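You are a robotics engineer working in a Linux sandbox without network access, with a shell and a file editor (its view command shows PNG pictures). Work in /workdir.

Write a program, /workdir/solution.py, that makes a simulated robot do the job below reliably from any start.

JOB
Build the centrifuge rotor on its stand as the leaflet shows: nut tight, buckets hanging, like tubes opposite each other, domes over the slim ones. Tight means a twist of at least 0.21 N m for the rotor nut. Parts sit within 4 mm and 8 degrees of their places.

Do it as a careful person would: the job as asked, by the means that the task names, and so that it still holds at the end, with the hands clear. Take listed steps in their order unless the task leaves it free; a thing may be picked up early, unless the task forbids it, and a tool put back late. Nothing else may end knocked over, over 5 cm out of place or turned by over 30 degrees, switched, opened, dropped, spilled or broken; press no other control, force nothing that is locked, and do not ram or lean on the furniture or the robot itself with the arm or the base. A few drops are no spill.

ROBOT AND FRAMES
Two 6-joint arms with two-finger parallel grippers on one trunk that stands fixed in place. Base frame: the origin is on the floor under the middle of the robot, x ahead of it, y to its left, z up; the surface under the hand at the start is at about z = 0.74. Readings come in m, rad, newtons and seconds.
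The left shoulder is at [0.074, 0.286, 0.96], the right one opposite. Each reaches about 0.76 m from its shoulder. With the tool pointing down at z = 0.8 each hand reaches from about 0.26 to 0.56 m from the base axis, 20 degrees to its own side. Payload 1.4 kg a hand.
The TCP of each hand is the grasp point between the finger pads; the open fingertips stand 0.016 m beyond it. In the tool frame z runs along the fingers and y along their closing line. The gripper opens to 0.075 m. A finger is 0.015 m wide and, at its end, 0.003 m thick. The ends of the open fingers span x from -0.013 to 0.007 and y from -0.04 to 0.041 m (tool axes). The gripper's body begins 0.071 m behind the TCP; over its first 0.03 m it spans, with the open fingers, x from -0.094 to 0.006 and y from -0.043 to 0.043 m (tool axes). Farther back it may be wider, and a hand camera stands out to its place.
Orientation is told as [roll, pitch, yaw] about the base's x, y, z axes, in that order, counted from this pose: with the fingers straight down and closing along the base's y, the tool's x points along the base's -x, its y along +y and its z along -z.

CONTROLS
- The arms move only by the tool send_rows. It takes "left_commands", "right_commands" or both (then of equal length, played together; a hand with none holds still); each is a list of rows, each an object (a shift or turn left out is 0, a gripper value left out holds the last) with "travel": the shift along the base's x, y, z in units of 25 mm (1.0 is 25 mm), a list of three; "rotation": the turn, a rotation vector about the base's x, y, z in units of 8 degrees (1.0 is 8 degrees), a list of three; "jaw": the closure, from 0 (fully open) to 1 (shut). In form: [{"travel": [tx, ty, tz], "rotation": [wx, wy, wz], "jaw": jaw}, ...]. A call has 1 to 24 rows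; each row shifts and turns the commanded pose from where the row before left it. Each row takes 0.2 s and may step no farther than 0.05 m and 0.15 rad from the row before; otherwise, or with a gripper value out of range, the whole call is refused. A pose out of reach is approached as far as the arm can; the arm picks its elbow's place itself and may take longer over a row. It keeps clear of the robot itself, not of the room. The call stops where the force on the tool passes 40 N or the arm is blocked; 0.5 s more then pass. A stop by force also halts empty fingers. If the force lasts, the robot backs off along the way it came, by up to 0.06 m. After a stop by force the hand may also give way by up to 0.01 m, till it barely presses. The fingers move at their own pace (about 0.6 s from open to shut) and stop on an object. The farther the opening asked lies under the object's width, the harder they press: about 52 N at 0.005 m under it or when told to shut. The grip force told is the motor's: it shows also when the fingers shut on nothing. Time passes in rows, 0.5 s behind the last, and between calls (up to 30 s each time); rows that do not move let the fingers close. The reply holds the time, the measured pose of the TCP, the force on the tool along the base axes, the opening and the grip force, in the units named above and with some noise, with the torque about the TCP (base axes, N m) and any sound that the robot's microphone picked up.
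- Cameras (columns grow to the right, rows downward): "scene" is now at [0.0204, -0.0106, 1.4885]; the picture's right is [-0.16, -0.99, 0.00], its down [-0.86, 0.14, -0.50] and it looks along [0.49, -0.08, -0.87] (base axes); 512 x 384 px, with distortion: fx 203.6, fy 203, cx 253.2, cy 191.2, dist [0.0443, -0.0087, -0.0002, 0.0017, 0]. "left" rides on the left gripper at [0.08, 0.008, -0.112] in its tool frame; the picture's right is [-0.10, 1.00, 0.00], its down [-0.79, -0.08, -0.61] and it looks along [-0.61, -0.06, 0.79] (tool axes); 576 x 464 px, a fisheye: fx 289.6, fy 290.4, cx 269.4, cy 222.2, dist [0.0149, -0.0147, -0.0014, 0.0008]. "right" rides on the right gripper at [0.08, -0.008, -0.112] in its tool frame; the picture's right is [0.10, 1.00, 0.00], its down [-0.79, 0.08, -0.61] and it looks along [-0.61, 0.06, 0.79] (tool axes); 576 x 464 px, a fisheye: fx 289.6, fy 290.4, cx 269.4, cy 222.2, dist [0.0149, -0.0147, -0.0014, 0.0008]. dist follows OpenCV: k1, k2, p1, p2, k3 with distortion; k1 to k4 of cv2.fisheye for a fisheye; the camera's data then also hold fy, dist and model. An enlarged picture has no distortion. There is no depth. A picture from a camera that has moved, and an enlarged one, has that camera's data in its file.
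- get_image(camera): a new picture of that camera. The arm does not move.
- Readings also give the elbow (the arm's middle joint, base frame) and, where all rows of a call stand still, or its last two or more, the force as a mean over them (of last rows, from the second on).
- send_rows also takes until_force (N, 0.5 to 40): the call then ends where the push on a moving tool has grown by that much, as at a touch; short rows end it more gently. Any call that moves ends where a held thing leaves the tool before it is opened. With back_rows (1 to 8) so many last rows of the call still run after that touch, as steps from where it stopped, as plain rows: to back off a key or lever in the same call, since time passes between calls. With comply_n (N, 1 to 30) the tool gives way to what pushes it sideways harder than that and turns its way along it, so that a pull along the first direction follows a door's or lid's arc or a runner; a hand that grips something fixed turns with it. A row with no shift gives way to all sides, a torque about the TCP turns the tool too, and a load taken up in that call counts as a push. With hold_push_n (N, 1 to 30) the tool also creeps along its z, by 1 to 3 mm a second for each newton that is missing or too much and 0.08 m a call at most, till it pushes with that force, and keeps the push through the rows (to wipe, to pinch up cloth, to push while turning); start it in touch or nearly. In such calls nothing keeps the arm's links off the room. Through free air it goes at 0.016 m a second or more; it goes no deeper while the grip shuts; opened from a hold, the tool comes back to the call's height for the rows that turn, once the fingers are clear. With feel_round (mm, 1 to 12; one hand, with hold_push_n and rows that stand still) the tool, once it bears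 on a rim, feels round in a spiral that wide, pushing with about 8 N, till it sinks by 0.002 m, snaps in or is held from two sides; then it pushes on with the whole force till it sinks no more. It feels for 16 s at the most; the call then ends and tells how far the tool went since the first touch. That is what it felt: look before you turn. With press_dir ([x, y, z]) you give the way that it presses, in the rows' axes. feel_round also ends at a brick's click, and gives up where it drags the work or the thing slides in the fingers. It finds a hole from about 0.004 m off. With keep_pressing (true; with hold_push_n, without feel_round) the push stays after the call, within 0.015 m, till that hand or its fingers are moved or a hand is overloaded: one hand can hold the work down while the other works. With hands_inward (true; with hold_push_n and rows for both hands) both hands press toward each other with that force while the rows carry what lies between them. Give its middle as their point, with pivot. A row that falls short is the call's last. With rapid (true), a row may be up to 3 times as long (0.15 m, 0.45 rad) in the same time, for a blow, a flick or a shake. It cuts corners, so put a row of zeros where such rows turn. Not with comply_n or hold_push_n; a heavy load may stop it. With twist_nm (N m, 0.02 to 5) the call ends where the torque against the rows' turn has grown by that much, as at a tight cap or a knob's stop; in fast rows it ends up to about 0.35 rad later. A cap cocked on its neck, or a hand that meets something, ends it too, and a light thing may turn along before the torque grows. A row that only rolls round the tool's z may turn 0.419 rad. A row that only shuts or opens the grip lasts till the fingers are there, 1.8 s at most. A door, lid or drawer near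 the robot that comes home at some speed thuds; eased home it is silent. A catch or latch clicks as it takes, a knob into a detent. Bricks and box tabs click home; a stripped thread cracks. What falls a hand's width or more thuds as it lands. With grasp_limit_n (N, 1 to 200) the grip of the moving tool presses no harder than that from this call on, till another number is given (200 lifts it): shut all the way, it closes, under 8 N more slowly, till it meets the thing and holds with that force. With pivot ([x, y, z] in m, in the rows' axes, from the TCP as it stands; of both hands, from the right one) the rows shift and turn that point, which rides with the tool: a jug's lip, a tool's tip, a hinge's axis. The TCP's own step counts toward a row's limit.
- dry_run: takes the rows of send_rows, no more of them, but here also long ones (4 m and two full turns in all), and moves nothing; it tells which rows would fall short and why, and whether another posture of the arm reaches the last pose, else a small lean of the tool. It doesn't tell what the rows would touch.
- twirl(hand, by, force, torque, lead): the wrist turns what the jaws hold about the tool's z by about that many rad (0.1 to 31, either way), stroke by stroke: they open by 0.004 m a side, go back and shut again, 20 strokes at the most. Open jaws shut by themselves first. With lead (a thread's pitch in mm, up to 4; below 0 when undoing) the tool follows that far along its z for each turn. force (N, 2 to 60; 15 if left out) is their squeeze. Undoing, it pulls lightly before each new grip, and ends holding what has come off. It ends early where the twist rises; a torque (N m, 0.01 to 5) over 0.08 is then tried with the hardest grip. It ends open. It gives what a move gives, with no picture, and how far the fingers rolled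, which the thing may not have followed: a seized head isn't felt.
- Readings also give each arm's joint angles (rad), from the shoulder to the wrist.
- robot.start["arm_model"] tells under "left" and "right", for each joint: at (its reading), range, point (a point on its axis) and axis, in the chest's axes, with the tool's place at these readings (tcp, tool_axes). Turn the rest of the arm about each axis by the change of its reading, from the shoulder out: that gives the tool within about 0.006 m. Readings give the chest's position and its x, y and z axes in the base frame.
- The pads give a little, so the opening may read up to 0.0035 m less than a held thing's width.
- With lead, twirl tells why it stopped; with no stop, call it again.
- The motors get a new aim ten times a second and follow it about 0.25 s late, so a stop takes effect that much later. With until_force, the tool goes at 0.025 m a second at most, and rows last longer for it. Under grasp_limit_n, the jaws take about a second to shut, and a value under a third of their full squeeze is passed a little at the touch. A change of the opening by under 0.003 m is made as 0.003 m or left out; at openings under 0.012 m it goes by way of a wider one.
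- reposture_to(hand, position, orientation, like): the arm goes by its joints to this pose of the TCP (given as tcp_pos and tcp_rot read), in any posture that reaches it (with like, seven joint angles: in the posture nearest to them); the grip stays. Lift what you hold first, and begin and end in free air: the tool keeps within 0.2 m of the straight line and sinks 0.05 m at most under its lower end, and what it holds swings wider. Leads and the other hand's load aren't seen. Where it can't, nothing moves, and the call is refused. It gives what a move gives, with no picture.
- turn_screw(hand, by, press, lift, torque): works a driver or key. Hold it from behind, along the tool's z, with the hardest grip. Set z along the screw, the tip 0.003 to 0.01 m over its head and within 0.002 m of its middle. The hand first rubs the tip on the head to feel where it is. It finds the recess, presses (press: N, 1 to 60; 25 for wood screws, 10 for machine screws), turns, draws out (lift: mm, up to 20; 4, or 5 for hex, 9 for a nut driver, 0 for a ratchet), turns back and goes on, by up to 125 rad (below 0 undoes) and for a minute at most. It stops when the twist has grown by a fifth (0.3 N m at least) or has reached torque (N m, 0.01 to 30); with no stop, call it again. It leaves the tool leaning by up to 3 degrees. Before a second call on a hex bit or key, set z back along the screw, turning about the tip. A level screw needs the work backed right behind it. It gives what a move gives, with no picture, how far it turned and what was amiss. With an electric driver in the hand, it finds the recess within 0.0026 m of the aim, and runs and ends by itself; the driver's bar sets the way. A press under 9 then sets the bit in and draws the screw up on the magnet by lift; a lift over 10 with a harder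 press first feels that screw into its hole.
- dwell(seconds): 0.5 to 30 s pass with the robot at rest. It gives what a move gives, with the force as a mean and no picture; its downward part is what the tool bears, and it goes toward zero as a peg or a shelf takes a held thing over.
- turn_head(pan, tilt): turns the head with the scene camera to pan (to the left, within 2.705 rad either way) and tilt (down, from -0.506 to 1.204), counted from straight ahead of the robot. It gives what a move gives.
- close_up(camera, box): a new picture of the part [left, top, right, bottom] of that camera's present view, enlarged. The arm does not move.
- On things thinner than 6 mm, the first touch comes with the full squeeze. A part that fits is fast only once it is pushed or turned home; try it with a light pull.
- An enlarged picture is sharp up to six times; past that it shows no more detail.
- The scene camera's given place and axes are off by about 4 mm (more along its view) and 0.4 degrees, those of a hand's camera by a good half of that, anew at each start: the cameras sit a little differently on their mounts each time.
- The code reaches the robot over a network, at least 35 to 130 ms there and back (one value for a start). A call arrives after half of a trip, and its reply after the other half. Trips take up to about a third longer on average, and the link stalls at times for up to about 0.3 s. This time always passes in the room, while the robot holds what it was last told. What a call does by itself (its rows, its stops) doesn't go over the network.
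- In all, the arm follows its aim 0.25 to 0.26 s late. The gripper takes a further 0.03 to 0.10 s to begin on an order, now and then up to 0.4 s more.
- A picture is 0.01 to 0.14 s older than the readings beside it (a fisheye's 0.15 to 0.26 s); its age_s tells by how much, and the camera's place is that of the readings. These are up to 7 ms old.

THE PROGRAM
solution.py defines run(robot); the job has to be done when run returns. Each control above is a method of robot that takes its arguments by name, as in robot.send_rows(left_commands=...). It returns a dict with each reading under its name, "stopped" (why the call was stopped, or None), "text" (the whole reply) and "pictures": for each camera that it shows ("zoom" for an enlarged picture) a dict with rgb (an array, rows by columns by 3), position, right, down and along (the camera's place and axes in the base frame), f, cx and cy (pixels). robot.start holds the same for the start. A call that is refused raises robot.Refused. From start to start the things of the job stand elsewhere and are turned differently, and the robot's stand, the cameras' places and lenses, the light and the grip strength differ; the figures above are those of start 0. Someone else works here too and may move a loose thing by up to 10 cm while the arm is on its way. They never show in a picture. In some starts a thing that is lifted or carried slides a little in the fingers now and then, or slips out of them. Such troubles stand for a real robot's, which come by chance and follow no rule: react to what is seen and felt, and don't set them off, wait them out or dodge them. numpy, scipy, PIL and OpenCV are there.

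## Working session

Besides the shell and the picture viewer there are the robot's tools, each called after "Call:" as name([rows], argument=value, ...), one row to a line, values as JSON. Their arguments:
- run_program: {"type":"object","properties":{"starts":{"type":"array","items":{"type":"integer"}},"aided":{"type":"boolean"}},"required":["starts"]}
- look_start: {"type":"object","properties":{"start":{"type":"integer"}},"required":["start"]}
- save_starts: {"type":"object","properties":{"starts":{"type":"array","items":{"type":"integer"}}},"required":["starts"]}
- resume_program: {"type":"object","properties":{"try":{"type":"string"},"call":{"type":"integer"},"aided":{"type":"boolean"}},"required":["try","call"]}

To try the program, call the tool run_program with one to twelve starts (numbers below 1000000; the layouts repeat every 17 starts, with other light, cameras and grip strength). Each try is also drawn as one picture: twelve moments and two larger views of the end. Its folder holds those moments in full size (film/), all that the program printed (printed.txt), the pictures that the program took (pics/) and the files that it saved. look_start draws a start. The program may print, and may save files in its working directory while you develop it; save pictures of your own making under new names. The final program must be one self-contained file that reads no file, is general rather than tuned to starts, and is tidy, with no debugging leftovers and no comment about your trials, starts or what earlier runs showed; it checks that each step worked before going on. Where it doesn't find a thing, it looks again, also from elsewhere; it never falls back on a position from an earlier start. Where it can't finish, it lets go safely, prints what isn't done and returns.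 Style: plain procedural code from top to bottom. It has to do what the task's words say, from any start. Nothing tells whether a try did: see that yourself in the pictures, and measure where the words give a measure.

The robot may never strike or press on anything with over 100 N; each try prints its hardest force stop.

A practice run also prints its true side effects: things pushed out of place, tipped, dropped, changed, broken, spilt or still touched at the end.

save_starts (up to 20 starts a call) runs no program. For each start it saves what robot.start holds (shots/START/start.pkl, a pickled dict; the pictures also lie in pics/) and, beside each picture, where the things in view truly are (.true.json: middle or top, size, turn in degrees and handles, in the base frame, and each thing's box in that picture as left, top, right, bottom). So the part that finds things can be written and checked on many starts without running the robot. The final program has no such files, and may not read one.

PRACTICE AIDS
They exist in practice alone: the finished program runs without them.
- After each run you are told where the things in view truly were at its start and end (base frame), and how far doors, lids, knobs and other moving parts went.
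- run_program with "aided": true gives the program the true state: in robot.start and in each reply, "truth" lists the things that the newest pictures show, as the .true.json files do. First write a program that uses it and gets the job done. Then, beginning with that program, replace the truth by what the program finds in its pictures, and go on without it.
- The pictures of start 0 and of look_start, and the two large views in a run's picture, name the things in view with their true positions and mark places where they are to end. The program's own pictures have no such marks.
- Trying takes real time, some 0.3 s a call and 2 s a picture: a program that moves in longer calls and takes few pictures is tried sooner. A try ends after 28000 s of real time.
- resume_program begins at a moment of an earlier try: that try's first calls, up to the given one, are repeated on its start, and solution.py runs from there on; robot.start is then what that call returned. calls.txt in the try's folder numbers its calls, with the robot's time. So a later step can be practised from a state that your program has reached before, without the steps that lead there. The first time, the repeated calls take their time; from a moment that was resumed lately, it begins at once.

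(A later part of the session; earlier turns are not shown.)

```bash
cd /workdir && sed -n 420,860p main.py
```

```text
        scale = angle * np.polyval(np.r_[picture['dist'][::-1], 1], np.minimum(angle, 1.2) ** 2) / radius
    else:
        scale = 1 / np.maximum(z, 1e-4)
    return np.stack([picture['f'] * x * scale + picture['cx'],
                     picture.get('fy', picture['f']) * y * scale + picture['cy']], -1)


def lookup(image, pixels):
    """The image's values at rows of pixels; 0 outside it."""
    if not pixels.size:
        return np.zeros(pixels.shape[:2] + image.shape[2:], np.float32)
    return cv2.remap(image, pixels.astype(np.float32), None, cv2.INTER_LINEAR)


def free_of_gripper(side, picture):
    """1 where the picture shows the room, 0 on the own gripper and in the lens's dark corners."""
    height, width = picture['rgb'].shape[:2]
    free = np.zeros((height, width), np.uint8)
    free[3:-3, 3:-3] = 1
    if 'dist' in picture:
        y, x = np.ogrid[:height, :width]
        free[np.hypot(x - picture['cx'], y - picture['cy']) > 1.03 * picture['f']] = 0
    half = opening(side) / MM / 2
    profile = np.vstack([FINGER[0] + [1, 0, 0], FINGER[1:], [-70, -80, 16]])
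    slices = [[[[x, sign * y, z] for x in (far - 1.5, 7) for y in (half - 1, half + thickness + 1.5)]
               for z, far, thickness in profile] for sign in (1, -1)]
    solids = [a + b for finger in slices for a, b in zip(finger, finger[1:])]
    solids += [[[x, y, z] for x in (-94, 8) for y in (-50, 0, 50) for z in (-58, -110)]]
    for solid in solids:
        pixels = project(picture, world['mount'][side], placed(world['fingers'][side]['pose'], np.array(solid) * MM))
        cv2.fillConvexPoly(free, cv2.convexHull(np.clip(pixels, -9000, 9000).round().astype(np.int32)), 0)
    return free.astype(np.float32)


def prepare(side, picture):
    """Adds the tool's reading, the gradients and the fields of edge direction at three blurs."""
    picture = dict(picture, side=side, reading=camera_pose(picture) @ np.linalg.inv(world['mount'][side]))
    picture['smooth'] = cv2.GaussianBlur(picture['rgb'].astype(np.float32), (0, 0), 1.0)
    level = cv2.blur(cv2.blur(picture['smooth'].mean(2), (15, 15)), (15, 15))[..., None] + 20
    gx, gy = (cv2.Sobel(picture['smooth'], cv2.CV_32F, dx, 1 - dx, scale=1 / 8) / level for dx in (1, 0))
    picture.update(gx=gx, gy=gy, free=free_of_gripper(side, picture))
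    gx, gy = gx - cv2.blur(gx, (13, 13)), gy - cv2.blur(gy, (13, 13))
    xx, xy, yy = (cv2.transform(a * b, np.ones((1, 3))) for a, b in ((gx, gx), (gx, gy), (gy, gy)))
    strength = np.sqrt(xx + yy) + 1e-6
    weight = (strength / (cv2.dilate(strength, np.ones((7, 7))) + 0.012)) ** 3
    if not world['fingers'][side]['doubt'].any():
        weight *= picture['free']
    field = np.dstack([xx - yy, 2 * xy]) * (weight / strength ** 2)[..., None]
    picture['fields'] = [cv2.GaussianBlur(field, (0, 0), blur) * np.hypot(1, blur) for blur in (4, 2, 0.8)]
    return picture


def viewpoint(picture):
    """The true poses of the tool and its camera, as far as they are known."""
    tool = true_pose(picture['side'], picture['reading'])
    return tool, tool @ world['mount'][picture['side']]


def hidden(points, eye, thing, pose):
    """Which points the thing's solids hide from the eye."""
    inside = 0.5 * MM
    start = (points - pose[:3, 3]) @ pose[:3, :3]
    ray = (eye - points) @ pose[:3, :3] + 1e-9
    radius, foot, top = thing['walls'].T[:, :, None]
    a, b = (ray[:, :2] ** 2).sum(1), (start[:, :2] * ray[:, :2]).sum(1)
    half = np.sqrt(np.maximum(b * b - a * ((start[:, :2] ** 2).sum(1) - (radius - inside) ** 2), 0))
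    levels = np.sort([(foot + inside - start[:, 2]) / ray[:, 2], (top - inside - start[:, 2]) / ray[:, 2]], axis=0)
    behind = np.maximum((-b - half) / a, levels[0]).clip(0) < np.minimum((half - b) / a, levels[1]).clip(None, 1)
    low, high = (thing['boxes'][:, None, 0] + inside - start) / ray, (thing['boxes'][:, None, 1] - inside - start) / ray
    boxed = np.minimum(low, high).max(2).clip(0) < np.maximum(low, high).min(2).clip(None, 1)
    return behind.any(0) | boxed.any(0)


def contour(thing, pose, eye, keys_only):
    """A thing's own edges and the outlines of its walls, without those that it hides itself."""
    local = (eye - pose[:3, 3]) @ pose[:3, :3]
    pins = [moved(pin, outline((local - pin[:3, 3]) @ pin[:3, :3], 4.55, 27, 38.5, 1.2)) for pin in thing['pins']]
    edges = np.vstack([thing['keys']] + pins)
    if not keys_only:
        keys = [edges[::2 if pins else 1]] if thing['keyed'] else []
        walls = [outline(local, *wall) for wall in thing['walls'] / MM]
        edges = np.vstack([thing['below' if local[2] < 0 else 'edges']] + walls + keys)
    return edges[~hidden(placed(pose, edges[:, :3]), eye, thing, pose)]


def visible_edges(picture, thing, keys_only=False):
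    tool, camera = viewpoint(picture)
    pose, eye = pose_of(thing, tool), camera[:3, 3]
    edges = contour(thing, pose, eye, keys_only)
    points = placed(pose, edges[:, :3])
    pixels = project(picture, camera, points)
    shown = lookup(picture['free'], pixels[None])[0] > 0.9
    if thing['kind'] == 'fingers':
        size = np.array(picture['free'].shape[::-1])
        shown = ((pixels > 3) & (pixels < size - 3)).all(1) & (opening(picture['side']) > 0.0745)
    if thing['kind'].endswith('tube') and not thing['hand'] and not fallen(thing):
        shown &= points[:, 2] > TABLE + 0.065
    for other in world['things']:
        if other['slot'] != thing['slot'] and other['hand'] in (None, picture['side']) and shown.any():
            shown[shown] = ~hidden(points[shown], eye, other, pose_of(other, tool))
    return edges[shown]


def linearised(picture, thing, edges):
    """Pixels and normals of a thing's edges, and how the pixels move with the thing and with the arm's errors."""
    tool, camera = viewpoint(picture)
    pose = pose_of(thing, tool)
    points = placed(pose, edges[:, :3])
    pixels = project(picture, camera, points)
    slope = np.stack([project(picture, camera, points + step) - pixels for step in 1e-5 * np.eye(3)], 1) / 1e-5
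    normals = unit(np.einsum('nk,nkp->np', edges[:, 3:] @ pose[:3, :3].T, slope))[:, ::-1] * [1, -1]
    slope = slope.transpose(0, 2, 1)
    own = np.concatenate([slope, np.cross((points - pose[:3, 3])[:, None], slope)], 2)
    if thing['hand']:
        return pixels, normals, own @ np.kron(np.eye(2), tool[:3, :3]), np.zeros((len(edges), 2, ARM_SIZE))
    arm = -np.concatenate([slope, np.cross((points - tool[:3, 3])[:, None], slope)], 2)
    return pixels, normals, own, arm @ error_basis(picture['side'], picture['reading'])


def facing(normals):
    """Edge directions in the form of the picture's fields."""
    x, y = np.moveaxis(normals, -1, 0)
    return np.stack([x * x - y * y, 2 * x * y], -1).astype(np.float32)


def best_shift(picture, pixels, normals, slopes, covariance):
    """Searches widely for the change of state that lays the edges best on the picture's."""
    rng = np.random.default_rng(0)
    some = rng.permutation(len(pixels))[:240]
    pixels, normals, slopes = pixels[some], normals[some], slopes[some]
    variance, axes = np.linalg.eigh(covariance)
    root = axes * np.sqrt(variance.clip(0))
    effect = np.einsum('np,npk->nk', normals, slopes) @ root / np.sqrt(len(some))
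    _, sizes, modes = np.linalg.svd(effect, full_matrices=False)
    modes = root @ modes[:6][sizes[:6] > 0.5].T
    if not modes.size:
        return np.zeros(len(root))
    moves = (slopes @ modes).astype(np.float32)
    tries = rng.normal(size=(1500, modes.shape[1])) * rng.uniform(0.3, 1.4, (1500, 1))
    for level, jitter in ((0, 3.0), (0, 2.0), (1, 1.2), (2, 0.6), (2, 0)):
        found = lookup(picture['fields'][level], pixels + np.tensordot(tries.astype(np.float32), moves, (1, 2)))
        score = found.reshape(len(tries), -1) @ facing(normals).ravel() / len(some) - 0.004 * (tries ** 2).sum(1)
        best = tries[np.argsort(-score)[:25]]
        tries = np.repeat(best, 16, 0)
        scatter = np.minimum(jitter / sizes[:modes.shape[1]], 0.6)
        tries = np.vstack([best, tries + rng.normal(size=tries.shape) * scatter])
    return modes @ tries[0]


def gradients(picture, pixels, normals, steps):
    """The picture's gradient across and along each edge, at these steps along its normal."""
    probes = pixels[:, None] + normals[:, None] * steps[:, None]
    gx, gy = lookup(picture['gx'], probes), lookup(picture['gy'], probes)
    nx, ny = normals.T[:, :, None, None]
    return np.linalg.norm(gx * nx + gy * ny, axis=2), np.linalg.norm(gy * nx - gx * ny, axis=2)


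def edge_offsets(picture, pixels, normals, window):
    """How far along each normal the picture has a fitting edge, and whether it has one."""
    steps = np.arange(-np.ceil(window) - 0.5, np.ceil(window) + 0.6, 0.5)
    across, along = gradients(picture, pixels, normals, steps)
    before, here, after = across[:, :-2], across[:, 1:-1], across[:, 2:]
    peaks = (here > before) & (here >= after) & (here > 2.2 * along[:, 1:-1]) & (here > 0.012)
    score = peaks * np.sqrt(here) * np.exp(-0.5 * (steps[1:-1] / (0.6 * window)) ** 2)
    best = np.arange(len(pixels)), score.argmax(1)
    between = (before[best] - after[best]) / np.minimum(before[best] - 2 * here[best] + after[best], -1e-9)
    return steps[1:-1][best[1]] + 0.25 * between.clip(-1, 1), score[best] > 0


def shift_state(before, change):
    errors, poses = before
    world['errors'] = errors + change[:len(errors)]
    for thing, pose in poses:
        thing['pose'] = nudged(pose, change[thing['slot']])


def in_view(picture, things):
    views = [(thing, visible_edges(picture, thing)) for thing in things if thing['hand'] in (None, picture['side'])]
    return [(thing, edges) for thing, edges in views if len(edges) >= 16]


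def fit(picture, things):
    """Lays the things' edges on the picture's: an iterated Kalman step on their poses and the arm's errors.

    Each thing's 'match' becomes the share of its edges that were found, or None if it is not in view.
    """
    arm, cov = ARM_SLOT[picture['side']], world['cov']
    before = world['errors'].copy(), [(thing, thing['pose']) for thing in world['things']]
    change = np.zeros(len(cov))
    views = in_view(picture, things)
    steady = [(thing, edges) for thing, edges in views if not thing['hand'] and not thing['doubt'].any()]
    if steady:
        parts = [linearised(picture, thing, edges) for thing, edges in steady]
        slopes = [np.zeros((len(part[0]), 2, len(cov))) for part in parts]
        for (thing, _), part, slope in zip(steady, parts, slopes):
            slope[..., thing['slot']], slope[..., arm] = part[2:]
        pixels, normals = (np.vstack([part[k] for part in parts]) for k in (0, 1))
        change = best_shift(picture, pixels, normals, np.vstack(slopes), cov)
        shift_state(before, change)
    for thing, edges in views:
        if thing['doubt'].any():
            spread = own_covariance(thing, thing['doubt'])
            change[thing['slot']] += best_shift(picture, *linearised(picture, thing, edges)[:3], spread)
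    shift_state(before, change)
    for thing in things:
        thing['match'] = None
    views = in_view(picture, [thing for thing, _ in views])
    for window in (4, 3, 2, 2, 2, 1.5):
        information, pull = np.zeros_like(cov), np.zeros(len(cov))
        for thing, edges in views:
            pixels, normals, own, by_arm = linearised(picture, thing, edges)
            slope = np.einsum('np,npk->nk', normals, np.concatenate([own, by_arm], 2))
            per_mm = np.linalg.norm(slope[:, :3], axis=1) * MM
            scale = max(1, 0.35 * np.median(per_mm))
            offsets, found = edge_offsets(picture, pixels, normals, window * scale)
            thing['match'] = np.mean(found & (abs(offsets) < 1.5 * scale))
            if window < 3 and thing['match'] < MATCH:
                continue
            variance = (0.4 ** 2 + (0.15 * per_mm) ** 2) * (1 + len(edges) / 30)
            weight = found / (1 + (2.5 * offsets / window / scale) ** 2) / variance
            slots = np.r_[thing['slot'], arm]
            information[np.ix_(slots, slots)] += slope.T * weight @ slope
            pull[slots] += slope.T @ (weight * offsets)
        after = np.linalg.solve(np.eye(len(cov)) + cov @ information, cov)
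        change = after @ (pull + information @ change)
        shift_state(before, change)
    world['cov'] = (after + after.T) / 2
    for thing, _ in views:
        if thing['match'] >= MATCH:
            thing['doubt'] = np.zeros(6)


def key_score(picture, thing, edges, slack):
    """How well a thing's keys lie on the picture's edges when all may shift together by the slack (pixels)."""
    shifts = np.stack(np.meshgrid(*[np.arange(-slack, slack + 1)] * 2), -1).reshape(-1, 1, 2)
    pixels, normals, _, _ = linearised(picture, thing, edges)
    return (lookup(picture['fields'][2], pixels + shifts) * facing(normals)).sum((1, 2)).max()


def pin_score(picture, thing, edges, slack):
    """The same for the faint pins, which count only for what they show beyond the plain wall below them."""
    strengths = []
    for drop in (0, 22, 34):
        pixels, normals, _, _ = linearised(picture, thing, edges - np.r_[drop * MM * UP, 0, 0, 0])
        across, along = gradients(picture, pixels, normals, np.arange(-slack, slack + 1))
        strength = (across - 1.5 * along).max(1).clip(0)
        strengths.append(strength / (strength + 0.01))
    return (strengths[0] - np.maximum(*strengths[1:])).sum()


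def find_turn(picture, thing, slack=2):
    """Tries the turns of a thing that has keys, finely round a known one, and takes the best if it stands out."""
    angles = np.arange(-30, 31) * DEG if thing['keyed'] else np.arange(0, thing['period'], 2.5 * DEG)
    trials = [dict(thing, pose=thing['pose'] @ frame([0, 0, 0], turned(angle))) for angle in angles]
    views = [(trial, visible_edges(picture, trial, keys_only=True)) for trial in trials]
    score = pin_score if thing['pins'] else key_score
    scores = np.array([score(picture, trial, edges, slack) / np.sqrt(len(edges)) if len(edges) > 8 else 0
                       for trial, edges in views])
    others = scores[abs(wrapped(angles - angles[scores.argmax()], thing['period'])) > 14 * DEG]
    if scores.max() > (max(1.3 * others.max(), 1.2) if thing['pins'] else 0):
        thing.update(pose=trials[scores.argmax()]['pose'], keyed=True)
        doubt(thing, (0, 0, 0, 2 + slack / 2))


def table_grid(near, far, height):
    """Points every 5 mm across the table between two values of x, at a height over it."""
    x, y = np.meshgrid(np.arange(near, far, 0.005), np.arange(-0.64, 0.55, 0.005))
    return np.stack([x, y, np.full_like(x, TABLE + height)], -1)


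def tints(shades, white):
    return np.log((shades + 8) / (white + 8)) @ np.float32([[1 / 3, 1, 0], [1 / 3, -1, -1], [1 / 3, 0, 1]])


def table_colour(picture):
    """The colour of the lit table. A camera's first picture is from far off; later ones are judged by it."""
    table = np.stack(np.meshgrid(np.arange(0.3, 0.6, 0.01), np.arange(-0.5, 0.45, 0.01), [TABLE]), -1)[:, :, 0]
    pixels = project(picture, viewpoint(picture)[1], table)
    shades = lookup(picture['smooth'], pixels)[lookup(picture['free'], pixels) > 0.9]
    first = world['white'].get(picture['side'])
    if first is not None:
        shades = shades[(abs(tints(shades, first)) < [0.6, 0.08, 0.08]).all(1)]
        if len(shades) < 100:
            return first
    white = np.median(shades[shades.sum(1) >= np.median(shades.sum(1))], axis=0)
    world['white'].setdefault(picture['side'], white)
    return white


def colour_masks(picture):
    """For each colour, where the picture has it."""
    tint = tints(picture['smooth'], table_colour(picture))
    return {name: cv2.inRange(tint, *limits) / np.float32(255) * picture['free'] for name, limits in COLOURS.items()}


def unexplained(picture):
    """1 where the picture shows neither the own gripper nor a known thing."""
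    tool, camera = viewpoint(picture)
    left = picture['free'].copy()
    for thing in world['things']:
        if seen(thing) and thing['hand'] in (None, picture['side']):
            for radius, foot, top in thing['walls'] / MM:
                rims = np.r_[ring(radius, foot), ring(radius, top)][:, :3]
                pixels = project(picture, camera, placed(pose_of(thing, tool), rims))
                cv2.fillConvexPoly(left, cv2.convexHull(np.clip(pixels, -9000, 9000).round().astype(np.int32)), 0)
    return left


def colour_score(picture, masks, left, part, places):
    """How well the colours agree with the part standing at each of the places: 1 at best."""
    camera = viewpoint(picture)[1]
    poses = frame(places, turned(np.arctan2(*(camera[:3, 3] - places).T[1::-1])))
    shares = [lookup(masks[colour] * left, project(picture, camera, placed(poses, points))).mean(1)
              for colour, points in part['marks'] + [(part['marks'][0][0], part['clear'])]]
    return np.minimum(shares[0], 2 * shares[-2]) - 0.8 * shares[-1]


def room_for(kind, places):
    """Whether a part could stand at each of the places without overlapping a known one."""
    free = np.ones(len(places), bool)
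    for other in world['things']:
        if loose(other) and not lying(other):
            least = min(SHAPES[kind]['radius'], 0.04) + min(other['radius'], 0.04) - 6 * MM
            free &= np.linalg.norm(places[:, :2] - other['pose'][:2, 3], axis=1) > least
    return free


def likely_places(picture, masks, left, kind):
    """Places on the table where the colours speak for a thing of this kind, the best first."""
    part, camera = SHAPES[kind], viewpoint(picture)[1]
    colour, points = part['marks'][0]
    places = table_grid(0.2, 0.78, 4 * MM if kind.endswith('tube') else 0).reshape(-1, 3)
    places = places[(np.linalg.norm(places - camera[:3, 3], axis=1) < 0.55) & room_for(kind, places)]
    pixels = project(picture, camera, places + points[:, 2].mean() * UP)
    places = places[lookup(cv2.blur(masks[colour] * left, (25, 25)), pixels[None])[0] > 0.05]
    score = colour_score(picture, masks, left, part, places) if len(places) else np.zeros(1)
    best = []
    while len(best) < 5 and score.max() > 0.6:
        best.append(places[score.argmax()])
        score[np.linalg.norm(places - best[-1], axis=1) < 0.03] = 0
    return best


def discover(picture):
    """Looks for the things that are still missing, by colour, and keeps those whose edges fit."""
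    masks = colour_masks(picture)
    for kind in COUNTS:
        left = unexplained(picture)
        for place in likely_places(picture, masks, left, kind) if lacking(kind) else []:
            if not lacking(kind) or not room_for(kind, place[None])[0]:
                continue
            before = snapshot()
            thing = add_thing(kind, frame(place), (5, 0.5, 1.5, 0) if kind.endswith('tube') else (5, 0.2, 0.1, 0))
            world['cov'][thing['slot'], thing['slot']] += own_covariance(thing, np.array([0.05, 0.05, 0, 0, 0, 0]))
            if kind == 'yoke':
                find_turn(picture, thing, slack=6)
            fit(picture, [thing])
            place = thing['pose'][None, :3, 3]
            if (thing['match'] or 0) > MATCH + 0.1 and colour_score(picture, masks, left, thing, place)[0] > 0.6:
                left = unexplained(picture)
            else:
                restore(before)


def outline_score(picture, left, part, middles):
    """How well the picture's edges show both sides and both ends of a part that lies or stands at each middle."""
    camera, field = viewpoint(picture)[1], picture['fields'][0] * left[..., None]
    angle = np.r_[np.repeat([0, np.pi], 5), np.tile(np.linspace(0.6, np.pi - 0.6, 5), 2)][:, None]
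    along = np.r_[np.tile(np.linspace(-0.4, 0.4, 5), 2), np.repeat([-0.5, 0.5], 5)][:, None]
    scores = []
    for axis in [*turned(np.arange(16) * np.pi / 16)[:, 0], UP]:
        across = unit(np.cross(axis, camera[:3, 3] - middles))[:, None]
        toward = np.cross(across, axis)
        rim = part['radius'] * (np.cos(angle) * across + np.sin(angle) * toward)
        points = middles[:, None] + part['height'] * along * axis + rim
        ways = np.where(abs(along) < 0.5, axis, np.cos(angle) * toward - np.sin(angle) * across)
        pixels = project(picture, camera, points)
        normals = unit(project(picture, camera, points + 0.1 * MM * ways) - pixels)[..., ::-1] * [1, -1]
        shown = (lookup(field, pixels) * facing(normals)).reshape(len(middles), 4, -1).sum(2)
        scores.append(shown.min(1) + 0.5 * shown.mean(1))
    return np.max(scores, axis=0)


def fallen_spots(picture, kind):
    """Where a part may lie, the best place first: told by its colour or, for the plain buckets, by the outline."""
    part, camera, left = SHAPES[kind], viewpoint(picture)[1], unexplained(picture)
    grid = table_grid(0.24, 0.82, part['radius'])
    pixels, away = project(picture, camera, grid), np.linalg.norm(grid - camera[:3, 3], axis=2)
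    if kind == 'bucket':
        score = lookup(left, pixels) * (away < 0.6) * (grid[..., 0] < 0.7)
        score[score > 0] = 0.8 * outline_score(picture, left, part, grid[score > 0]) if score.any() else 0
    else:
        share = lookup(colour_masks(picture)[part['marks'][0][0]] * left, pixels)
        score = cv2.GaussianBlur(share, (0, 0), 120 * part['radius']) * (away < 0.65)
    best = []
    while len(best) < 4 and score.max() > 0.3:
        best.append(grid.reshape(-1, 3)[score.argmax()])
        score[np.linalg.norm(grid - best[-1], axis=2) < 0.05] = 0
    return best


def ways_to_rest(kind, eye, spot):
    """The poses at which the eye sees a part's middle (a tube's cap) at the spot.

    The part may lie in any direction, stand on the table or on another thing, or stand on its head.
    """
    part, solids = SHAPES[kind], columns()
    height = part['height'] * (0.96 if kind.endswith('tube') else 0.5)
    level = frame(spot, turned(np.arange(16) * np.pi / 8) @ ON_ITS_SIDE) @ frame(-height * UP)
    levels = np.r_[solids[:, 3] + height, TABLE + part['height'] - height]
    marks = spot + np.outer(levels - spot[2], (eye - spot) / (eye - spot)[2])
    borne = (np.linalg.norm(marks[:-1, :2] - solids[:, :2], axis=1) < solids[:, 2]) & (solids[:, 2] > 0.02)
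    return [*level, *frame(marks[:-1][borne] - height * UP), frame(marks[-1] + height * UP, np.diag([1, -1, -1]))]


def evidence(picture, thing):
    """How many more places on a thing's outline show an edge than show none; edges that overlap count once."""
    pixels, normals, own, _ = linearised(picture, thing, visible_edges(picture, thing))
    per_mm = np.median(np.linalg.norm(own[:, 0, :3], axis=1)) * MM
    found = edge_offsets(picture, pixels, normals, 1.5 * max(1, 0.35 * per_mm))[1]
    places = np.unique(pixels // (4 * per_mm), axis=0, return_inverse=True)[1].ravel()
    return (2 * np.bincount(places, found) / np.bincount(places) - 1).sum()


def identify(picture, kind, poses, spread):
    """Tries a part in each of the poses and keeps the one with the most evidence, if that fits well."""
    before = snapshot()
    outcomes = [(20, before, None)]
    for pose in poses:
        thing = add_thing(kind, pose, spread)
        fit(picture, [thing])
        if (thing['match'] or 0) > MATCH + 0.05:
            outcomes.append((evidence(picture, thing), snapshot(), thing))
        restore(before)
    _, best, thing = max(outcomes, key=lambda outcome: outcome[0])
    restore(best)
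    return thing


def look(side, focus=None, radius=0.075):
    """Takes a picture, of everything or enlarged on a ball round the focus, and fits the known things to it."""
```

```bash
cd /workdir && sed -n 860,1330p main.py
```

```text
    """Takes a picture, of everything or enlarged on a ball round the focus, and fits the known things to it."""
    time.sleep(0.3)
    lens, camera = world['lens'][side], tool_now(side) @ world['mount'][side]
    half = np.inf if focus is None else lens['f'] * np.arctan(radius / np.linalg.norm(focus - camera[:3, 3]))
    if half > 190:
        picture = world['robot'].get_image(camera=side)['pictures'][side]
    else:
        middle = np.clip(project(lens, camera, focus), half, lens['size'] - half)
        box = np.r_[middle - half, middle + half].tolist()
        picture = world['robot'].close_up(camera=side, box=box)['pictures']['zoom']
    if world['fingers'][side]['doubt'].any():
        fit(prepare(side, picture), [world['fingers'][side]])
    picture = prepare(side, picture)
    world['bias'][side] += 0.15 * (np.linalg.inv(world['reading'][side]) @ picture['reading'])[:3, 3]
    world['reading'][side] = picture['reading']
    loosen_arm(side, picture['reading'])
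    fit(picture, world['things'])
    return picture


def look_again(picture, thing, spread):
    """Searches a picture more widely for a thing that fits it poorly, and keeps the better fit."""
    before, match = snapshot(), thing['match'] or 0
    if match < 0.62:
        doubt(thing, spread)
        fit(picture, [thing])
        if (thing['match'] or 0) < max(match + 0.1, MATCH + 0.1):
            restore(before)


def look_at(side, thing, spread):
    """An enlarged look at one thing, which may have moved by the spread."""
    picture = look(side, point_on(thing, 700 * thing['height']), max(0.08, 1.15 * thing['radius']))
    look_again(picture, thing, spread)
    return picture


def missed(thing):
    """Whether the last picture should have shown a thing and did not."""
    return thing['match'] is not None and thing['match'] < MATCH


def seen(thing):
    return thing['match'] is not None and thing['match'] >= MATCH


def shows_colour(picture, thing):
    """Whether the top of a brightly coloured thing has its colour; edges alone might be those of what holds it."""
    colour, points = thing['marks'][0]
    top = points[points[:, 2] > thing['height'] - 3 * MM]
    pixels = project(picture, viewpoint(picture)[1], placed(thing['pose'], top))
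    return colour not in ('yellow', 'blue', 'red') or lookup(colour_masks(picture)[colour], pixels[None]).mean() > 0.25


def point_on(thing, height):
    """The point of a thing's axis at this height (mm) over its foot."""
    pose = tool_now(thing['hand']) @ thing['pose'] if thing['hand'] else thing['pose']
    return pose[:3, 3] + height * MM * pose[:3, 2]


def resting_pose(thing):
    """A thing's pose without its turn about its own axis and without a slight lean, kept true at its top."""
    azimuth, lean = np.arctan2(*thing['pose'][1::-1, 2]), np.arccos(np.clip(thing['pose'][2, 2], -1, 1))
    slight = wrapped(lean, np.pi / 2)
    axes = turned(azimuth) @ rotation([0, lean - slight * (abs(slight) < 6 * DEG), 0])
    axes = axes if fallen(thing) else axes @ turned(-azimuth)
    return frame(point_on(thing, 1000 * thing['height']) - thing['height'] * axes[:, 2], axes)


# ---------------------------------------------------------------- keeping clear

def columns(skip=()):
    """The rack, the things and the table as upright columns: x, y, radius, top."""
    found = [[*place[:2], 0.038, TABLE + 0.063] for kind, place in world['homes'].values() if kind.endswith('tube')]
    for thing in world['things']:
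        if not thing['hand'] and not any(thing is other for other in skip):
            for radius, foot, top in thing['walls']:
                for x, y, z in placed(thing['pose'], np.outer(np.linspace(top, foot, 5 if fallen(thing) else 1), UP)):
                    found.append([x, y, radius, z + radius * lying(thing)])
            for box in thing['boxes']:
                corners = placed(thing['pose'], box)
                found.append([*corners.mean(0)[:2], np.linalg.norm((box[1] - box[0])[:2]) / 2, corners[:, 2].max()])
    return np.array(found + [[0, 0, 9, TABLE]])


def axis_of(thing, poses):
    """Points along a thing's axis, from its foot to its top, at each of the poses."""
    return placed(poses, np.outer(np.linspace(0, thing['height'], 6), UP))


def hand_points(gap):
    """Points on the underside of the fingers (first array) and of the rest of the hand, in the tool frame."""
    half = gap / MM / 2
    fingers = [[x, sign * y, z] for z, far, thickness in FINGER for sign in (1, -1)
               for x, y in ((6, half), (6, half + thickness), (min(far - 3, 1.7 * far), half + thickness / 3))]
    fingers += [[-25, sign * (half + thickness), z] for z, _, thickness in FINGER[4:] for sign in (1, -1)]
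    body = [[x, y, -68] for x in range(-94, 7, 25) for y in range(-50, 51, 25)] + [[x, 0, -115] for x in (30, 55)]
    body += [[x, y, z] for x in (-94, 6) for y in (-30, 0, 30) for z in (-95, -125, -165, -210)]
    camera = [[87 + x, y, -121 + z] for x, z in ((16, 0), (0, 16), (-16, 0), (0, -16)) for y in (-20, 0, 20)]
    wrist = [-44, 0, -166] + 65 * unit(np.mgrid[-1:2, -1:2, -1:1].reshape(3, -1).T)
    return np.array(fingers) * MM, np.vstack([body, camera, wrist]) * MM


def gaps(points, solids):
    """How far each point lies beside each column and above it."""
    beside = np.hypot(points[..., None, 0] - solids[:, 0], points[..., None, 1] - solids[:, 1]) - solids[:, 2]
    return beside, points[..., None, 2] - solids[:, 3]


def clearance(poses, gap, skip=()):
    """How far the hand stays from other things and the trunk at each pose. The fingers' height is known best."""
    solids = np.vstack([columns(skip), [0, 0, 0.16, 2]])
    least = []
    for points, trust in zip(hand_points(gap), (5, 1)):
        beside, above = gaps(placed(poses, points), solids)
        least.append(np.maximum(beside, trust * above).min((-1, -2)))
    return np.minimum(*least)


def held_by(side):
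    return next((thing for thing in world['things'] if thing['hand'] == side and thing['kind'] != 'fingers'), None)


def holds(side, kind):
    return -9 < opening(side) / MM - GRIPS[kind][0] < 2


def slipped(side):
    """Whether the hand should have a part and has not."""
    return held_by(side) is not None and not holds(side, held_by(side)['kind'])


def lift_needed(side, poses):
    """How much higher each pose must be for the hand and its load to pass well over everything."""
    points, load = np.vstack(hand_points(0.075)), held_by(side)
    if load:
        radii = load['radius'] / MM * np.array([0.2, 0.6, 1])
        rims = [ring(radius, height, 25) for radius in radii for height in (0, load['height'] / MM)]
        points = np.vstack([points, placed(load['pose'], np.vstack(rims)[:, :3])])
    beside, above = gaps(placed(poses, points), columns())
    return np.where(beside < 0.03, OVERHEAD - above, 0).max((-1, -2)).clip(0)


# ---------------------------------------------------------------- moving

def command(side, steps, jaw=None, **options):
    """Sends twists as rows. Returns why the robot stopped, or None."""
    rows = [dict(travel=(step[:3] / 0.025).tolist(), rotation=(step[3:] / (8 * DEG)).tolist()) for step in steps]
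    if jaw is not None:
        rows[0]['jaw'] = jaw
    for first in range(0, len(rows), 24):
        note(world['robot'].send_rows(**{side + '_commands': rows[first:first + 24]}, **options))
        stop = world['reply']['stopped'] or ('out of reach' if 'out of reach' in world['reply']['text'] else None)
        if stop:
            break
    return stop


def follow(side, poses, pace=0.03, jaw=None, rest=3, **options):
    """Moves the tool through true poses in straight legs of at most pace metres a row, and lets it come to rest."""
    readings = [world['reading'][side]] + [reading_for(side, pose) for pose in poses]
    steps = []
    for start, goal in zip(readings, readings[1:]):
        leg = twist_between(start, goal)
        count = int(max(np.linalg.norm(leg[:3]) / pace, np.linalg.norm(leg[3:]) / 0.14)) + 1
        steps += [leg / count] * count
    return command(side, steps + [np.zeros(6)] * rest, jaw, **options)


def miss(side, goal):
    """How far the tool is from a pose, counting a degree as 1.5 mm."""
    error = twist_between(tool_now(side), goal)
    return np.linalg.norm(np.r_[error[:3], error[3:] * 1.5 * MM / DEG])


def settle(side, goal, within=1 * MM, tries=4, pace=0.02):
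    """Moves straight to a pose and works off what the soft joints leave over."""
    for _ in range(tries):
        if miss(side, goal) < within or follow(side, [goal], pace):
            break
    return miss(side, goal) < 3 * within


def rise(side, goal):
    """Goes straight up to a pose; a load first takes up some of the way."""
    for _ in range(3):
        if goal[2, 3] - tool_now(side)[2, 3] < 6 * MM or follow(side, [goal]):
            break
    return goal[2, 3] - tool_now(side)[2, 3] < 12 * MM


def way_between(side, start, goal):
    """Poses from start to goal by the shortest turn, or wrist joint by wrist joint where that leaves more room."""
    leg = twist_between(start, goal)
    shares = np.linspace(0, 1, int(max(np.linalg.norm(leg[:2]) / 0.033, np.linalg.norm(leg[3:]) / 0.11)) + 3)
    shares -= 0.08 * np.sin(2 * np.pi * shares)
    direct = np.array([nudged(start, leg * share) for share in shares])
    plane = turned(outward(side, start[:3, 3] + leg[:3] / 2))
    first, last = Rotation.from_matrix(plane.T @ direct[[0, -1], :3, :3] @ FINGERS_DOWN).as_euler('YXZ')
    axes = plane @ Rotation.from_euler('YXZ', first + np.outer(shares, last - first)).as_matrix() @ FINGERS_DOWN
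    by_joints = frame(direct[:, :3, 3], axes)
    return max(direct, by_joints, key=lambda poses: min(posture(side, poses)[2].min().round(2), 0.1))


def travel(side, goal, gap=0.075):
    """Goes up, over everything that is in the way, and to the goal or as far above it as clears its neighbours.

    Empty fingers open to the gap on the way; a load is carried gently.
    """
    poses = way_between(side, tool_now(side), goal)
    needed = poses[:, 2, 3] + lift_needed(side, poses)
    heights = [min(needed[:k + 2].max(), needed[max(k - 1, 0):].max()) for k in range(len(poses))]
    path = [raised(pose, height - pose[2, 3]) for pose, height in zip(poses, heights)]
    pace, jaw = (0.025, None) if held_by(side) else (0.048, jaw_for(gap))
    return rise(side, path[0]) and not slipped(side) and not follow(side, path[1:], pace, jaw)


def jaw_for(gap):
    return float(np.clip(1 - gap / 0.075, 0, 1))


def open_to(side, gap):
    command(side, [np.zeros(6)], jaw_for(gap))


def shut(side, force):
    command(side, [np.zeros(6)], 1.0, grasp_limit_n=force)


def park(side):
    pose = frame([0.26, 0.45 * SIGN[side], 1.02], tool_axes(0.15, 0))
    if miss(side, pose) > 0.04:
        travel(side, pose)


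def take_turn(side):
    """Sends the other arm out of the way."""
    park('left' if side == 'right' else 'right')


# ---------------------------------------------------------------- choosing a grip

# Per part: its width at the grip and the fingertips' height over its foot (mm), and the squeeze (N).
GRIPS = {'yoke': (42, 19.5, 200), 'nut': (31, 4.5, 30), 'bucket': (50, 77.5, 40), 'dome': (51, 38, 20),
         'yellow adapter': (42.8, 81, 30), 'blue adapter': (42.8, 81, 30),
         'slim tube': (21.6, 103, 20), 'wide tube': (34.6, 103, 20)}
TILTS = np.arange(8, 62, 4) * DEG
HEADINGS = np.arange(-150, 151, 5) * DEG


def make_seat(kind, support, over, offset, entry, release=1, play=3.5, turn=0):
    """Where a part belongs, in mm: upright, at an offset from a point on the axis of its support.

    The part first meets the support at the entry's height over the seat. It is let go at the release's height,
    or within the play above that if it is held up there.
    """
    return dict(kind=kind, support=support, over=over, offset=np.array(offset, float), entry=entry, release=release,
                play=play, turn=turn, period=SHAPES[kind]['period'], lean=np.eye(3))


def seat_pose(seat):
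    yaw = yaw_of(seat['support']['pose']) + seat['turn']
    return frame(point_on(seat['support'], seat['over']) + turned(yaw) @ seat['offset'] * MM, turned(yaw))


def table_seat(kind, pose):
    """A seat in which a loose part rests with this pose, on the table or in the rack."""
    stand, = of_kind('stand')
    offset = (pose[:3, 3] - point_on(stand, 0)) @ turned(yaw_of(stand['pose'])) / MM
    entry = 60 if kind.endswith('tube') and pose[2, 2] > 0.5 else 4
    return dict(make_seat(kind, stand, 0, offset, entry, release=0, play=12), period=0, lean=pose[:3, :3])


def gap_for(kind):
    return (GRIPS[kind][0] + 15) * MM


def grip_pose(kind, foot, tilt, heading):
    """The fingers' pose round a part that stands upright on this foot point."""
    axes = tool_axes(tilt, heading)
    tip = foot + np.multiply.outer(GRIPS[kind][1] * MM + 5 * MM * np.sin(tilt), UP)
    return frame(tip - axes @ [1 * MM, 0, 16 * MM], axes)


def all_grips(kind, foot):
    return grip_pose(kind, foot, *(grid.ravel() for grid in np.meshgrid(TILTS, HEADINGS, indexing='ij')))


def room_at(side, kind, poses, lift, skip):
    """For each pose: 1 where the hand has ample reach and room, from there up to the lift; 0 at the limit.

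    A pose counts for less where a grip like it has failed.
    """
    middle = poses[:, :3, 3].mean(0)
    usual = frame(middle, tool_axes(0.6, outward(side, middle)))
    offset = twist_between(usual, reading_for(side, usual))
    readings = frame(poses[:, :3, 3] + offset[:3], rotation(offset[3:]) @ poses[:, :3, :3])
    room = np.minimum(posture(side, readings)[2], posture(side, raised(readings, lift))[2]) / 0.3
    some = room > -0.3
    room[some] = np.minimum(room[some], clearance(poses[some], gap_for(kind), skip) / 0.015)
    tried = sum((abs(poses - pose)[:, :3] * [1, 1, 1, 15]).max((1, 2)) < 0.25 for pose in world['failed grips'])
    return np.minimum(room, 1) - 0.3 * tried


def grip_room(side, kind, foot, lift, skip):
    """The room for each tilt and heading round an upright part."""
    return room_at(side, kind, all_grips(kind, foot), lift, skip).reshape(len(TILTS), -1)


def grip_scores(side, kind, foot, lift, skip):
    """The room, less a little for an unusual tilt or heading."""
    unusual = 0.08 * (HEADINGS - outward(side, foot)) ** 2 + 0.25 * abs(TILTS[:, None] - 0.4)
    return grip_room(side, kind, foot, lift, skip) - unusual


def view_blocked(side, thing):
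    """For each tilt and heading: whether other things hide a thing's top from the hand that comes down on it."""
    eyes = (raised(all_grips(thing['kind'], thing['pose'][:3, 3]), 0.02) @ world['mount'][side])[:, None, :3, 3]
    top = point_on(thing, 1000 * thing['height'])
    beside, above = gaps(top + (eyes - top) * np.linspace(0.2, 1, 6)[:, None], columns([thing]))
    return (np.maximum(beside, above) < 4 * MM).any((1, 2)).reshape(len(TILTS), -1)


def lift_for(thing):
    """How far a thing has to be lifted to clear its neighbours."""
    beside, above = gaps(axis_of(thing, thing['pose']), columns([thing]))
    return max(0.015 + thing['radius'] * lying(thing) - above[beside < thing['radius'] + 0.04].min(), 0.04)


def take_scores(side, thing):
    scores = grip_scores(side, thing['kind'], thing['pose'][:3, 3], lift_for(thing), [thing])
    return scores - 0.35 * view_blocked(side, thing)


def plan_grip(side, thing, seat):
    """The tilt and the headings for taking a thing and for setting it into its seat that leave the most room."""
    goal, pick = seat_pose(seat), take_scores(side, thing)
    foot = goal[:3, 3] + (seat['release'] + 1) * MM * UP
    put = grip_scores(side, thing['kind'], foot, (seat['entry'] + 15) * MM, [thing])
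    turn = HEADINGS - HEADINGS[:, None]
    score = np.minimum(pick[:, :, None], put[:, None]) + 0.2 * (pick[:, :, None] + put[:, None]) - 9 * (abs(turn) > 2.8)
    if seat['period']:
        score -= 9 * (abs(wrapped(turn - yaw_of(goal) + yaw_of(thing['pose']), seat['period'])) > 2.6 * DEG)
    tilt, first, second = np.unravel_index(score.argmax(), score.shape)
    grip = grip_pose(thing['kind'], np.zeros(3), TILTS[tilt], HEADINGS[first])
    return dict(side=side, thing=thing, seat=seat, score=score.max(), grip=grip, put=HEADINGS[second])


def room_beside_rotor(places):
    """How far places on the table lie from where the yoke's arms and the buckets will be."""
    ends = placed(of_kind('stand')[0]['pose'], np.array(QUARTERS)[:, :, 0] * 0.072)
    return np.linalg.norm(places[..., None, :2] - ends[:, :2], axis=-1).min(-1) - 0.044


def free_spots(thing):
    """Spots on the table, between places where parts have stood, and the room round each; the handiest first."""
    homes = np.array([[*place[:2], TABLE] for _, place in world['homes'].values()])
    spots = np.vstack([(share * homes + (1 - share) * homes[:, None]).reshape(-1, 3) for share in (0, 0.2, 0.35, 0.5)])
    room = np.minimum(gaps(spots, columns([thing])[:-1])[0].min(1), room_beside_rotor(spots) - 0.015)
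    effort = 0.05 * np.linalg.norm(spots - point_on(thing, 0), axis=1) + (spots[:, 0] - 0.5).clip(0)
    order = np.argsort(effort - np.minimum(room, 0.07))
    best = order[np.sort(np.unique(spots[order, :2] // 0.05, axis=0, return_index=True)[1])[:16]]
    return spots[best], room[best]


def empty_holes(kind):
    """The places in the rack where tubes of this kind have stood and none stands now."""
    tubes = [thing for thing in of_kind(kind) if not fallen(thing)]
    return np.array([place for other, place in world['homes'].values() if other == kind
                     and all(np.linalg.norm(point_on(tube, 0) - place) > 0.02 for tube in tubes)]).reshape(-1, 3)


def side_grips(kind):
    """Grips from above on a lying part, in its own axes: at its top or further down, the hand either way round."""
    slants = np.arange(42, 139, 8) * DEG
    drops = {'nut': [0], 'dome': [0], 'slim tube': [0, 35, 70], 'wide tube': [0, 35, 70]}.get(kind, [0, 40, 68])
    grips = np.concatenate([grip_pose(kind, np.array([6, 0, -drop]) * MM, slants, 0) for drop in drops])
    if kind == 'bucket':  # not over the pins
        grips = grips[(grips[:, 2, 2] < 0) | (grips[:, 2, 3] < 0.05)]
    return np.concatenate([grips, grips @ frame([0, 0, 0], turned(np.pi))])


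def plan_recovery(side, thing, *gone):
    """A plan to stand a fallen part up, or else to lay it down elsewhere in a direction that allows this.

    The things that are named as gone do not count as being in the way.
    """
    kind, grips = thing['kind'], side_grips(thing['kind'])
    rolls = frame([0, 0, 0], turned((np.array([0, -10, 10, -20, 20]) if lying(thing) else np.arange(0, 360, 15)) * DEG))
    now = resting_pose(thing)
    yaws, (spots, room) = turned(np.arange(24) * 15 * DEG), free_spots(thing)
    feet = empty_holes(kind) if kind.endswith('tube') else spots[room > min(thing['radius'] + 0.025, room.max() - MM)]
    upright = frame(feet[:, None], yaws).reshape(-1, 4, 4)
    spots = spots[room > min(thing['height'] / 2 + 0.015, room.max() - MM)] + thing['radius'] * UP
    level = frame(spots[:, None], yaws @ ON_ITS_SIDE).reshape(-1, 4, 4) @ frame(-thing['height'] / 2 * UP)
    pick, stand, lay = (np.array([room_at(side, kind, poses @ grip, lift, [thing, *gone]) for grip in grips])
                        for poses, lift in ((now @ rolls, lift_for(thing)), (upright, 0.07), (level, 0.07)))
    pick -= 0.1 * abs(rolls[:, 0, 1]) * lying(thing)
    roll, pick = rolls[pick.argmax(1)], pick.max(1, keepdims=True)
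    stand[(grips[:, 2, 2] > -0.35) | (grips[:, 2, 3] < 0.65 * thing['height'])] = -9
    afterward = np.minimum(lay, stand.max(1, keepdims=True)).max(0)
    goals, put = np.concatenate([upright, level]), np.hstack([stand, np.minimum(lay, afterward)])
    least = np.minimum(np.minimum(pick, put), np.repeat([1, 0.4], [len(upright), len(level)]))
    ease = 0.01 * (goals[:, :3, :3] * now[:3, :3]).sum((1, 2))
    ease -= 0.1 * np.linalg.norm(goals[:, :3, 3] - now[:3, 3], axis=1)
    grip, goal = np.unravel_index((least + 0.1 * (pick + put) + ease).argmax(), least.shape)
    return dict(side=side, thing=thing, seat=table_seat(kind, goals[goal]), score=least[grip, goal],
                grip=roll[grip] @ grips[grip], put=heading_of(grips[grip]))


def sides_near(thing):
    return sorted(SIGN, key=lambda side: distance_from(side, thing['pose']))


def plan_move(planner, thing, *seat):
    """A plan for the nearer arm, or for the other one if that has more room."""
    near, far = sides_near(thing)
    plan = planner(near, thing, *seat)
    return plan if plan['score'] > 0.3 else max(plan, planner(far, thing, *seat), key=lambda plan: plan['score'])


def urgency(plan):
    """Far seats and far parts come first, so that the hand need not pass over the near ones."""
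    far = 3 * distance_from(plan['side'], seat_pose(plan['seat'])) + distance_from(plan['side'], plan['thing']['pose'])
    return min(plan['score'], 0.8) + 0.1 * plan['score'] + far


# ---------------------------------------------------------------- finding the parts

# Where a hand goes to look over the table: x, y to its own side, z, tilt, heading to its own side.
LOOKOUTS = [(0.31, 0.28, 1.04, 0.25, 0), (0.33, 0.12, 1.02, 0.3, -0.5), (0.40, 0.27, 1.04, 0.6, 0),
            (0.28, 0.27, 0.99, 0.05, 0), (0.33, 0.44, 1.03, 0.3, -0.3), (0.40, 0.15, 1.03, 0.5, 0.4),
            (0.52, 0.32, 1.0, 0.5, -0.2), (0.52, 0.23, 1.0, 0.5, 0.2), (0.40, 0.50, 1.0, 0.5, -0.6)]


class Unfinished(Exception):
    """The job cannot be taken further."""


def taken(spot):
    """Whether a known part stands or lies on a spot of the table."""
    return any(np.linalg.norm(axis_of(thing, thing['pose']) - spot, axis=1).min() < thing['radius']
               for thing in world['things'] if thing['kind'] in TOPPLING and not thing['hand'])


def review(side):
    """Looks over the table: drops the loose things that are not where they were, and adds those that are new."""
    for seat in world['seats']:
        if world['mishap'] and lacking(seat['kind']) and not occupants(seat):
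            check_seat(side, seat)
    picture = look(side)
    eye = viewpoint(picture)[1][:3, 3]
    near = [thing for thing in world['things'] if loose(thing) and np.linalg.norm(point_on(thing, 50) - eye) < 0.45]
    doubtful = [thing for thing, edges in in_view(picture, near)
                if missed(thing) and len(edges) > 0.4 * len(thing['edges'])]
    for thing in doubtful:
        look_at(side, thing, (6, 0.2, 0.1, 3))
        if missed(thing):
            forget(thing)
    picture = look(side) if doubtful else picture
    lost = [kind for kind in TOPPLING if world['mishap'] and lacking(kind)]
    spots = [(kind, spot) for kind in lost for spot in fallen_spots(picture, kind)]
    for kind, spot in spots:
        if lacking(kind) and not taken(spot):
            identify(look(side, spot, 0.12), kind, ways_to_rest(kind, eye, spot), (10, 2, 5, 12))
    discover(look(side) if spots else picture)
    for thing in [thing for thing in world['things'] if seen(thing) and loose(thing) and not fallen(thing)]:
        world['homes'][thing['slot'].start] = thing['kind'], point_on(thing, 0)
        if thing['period'] and not thing['keyed'] and np.linalg.norm(point_on(thing, 70) - eye) < 0.55:
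            enlarged = look(side, point_on(thing, 70), 0.08)
            if seen(thing):
```

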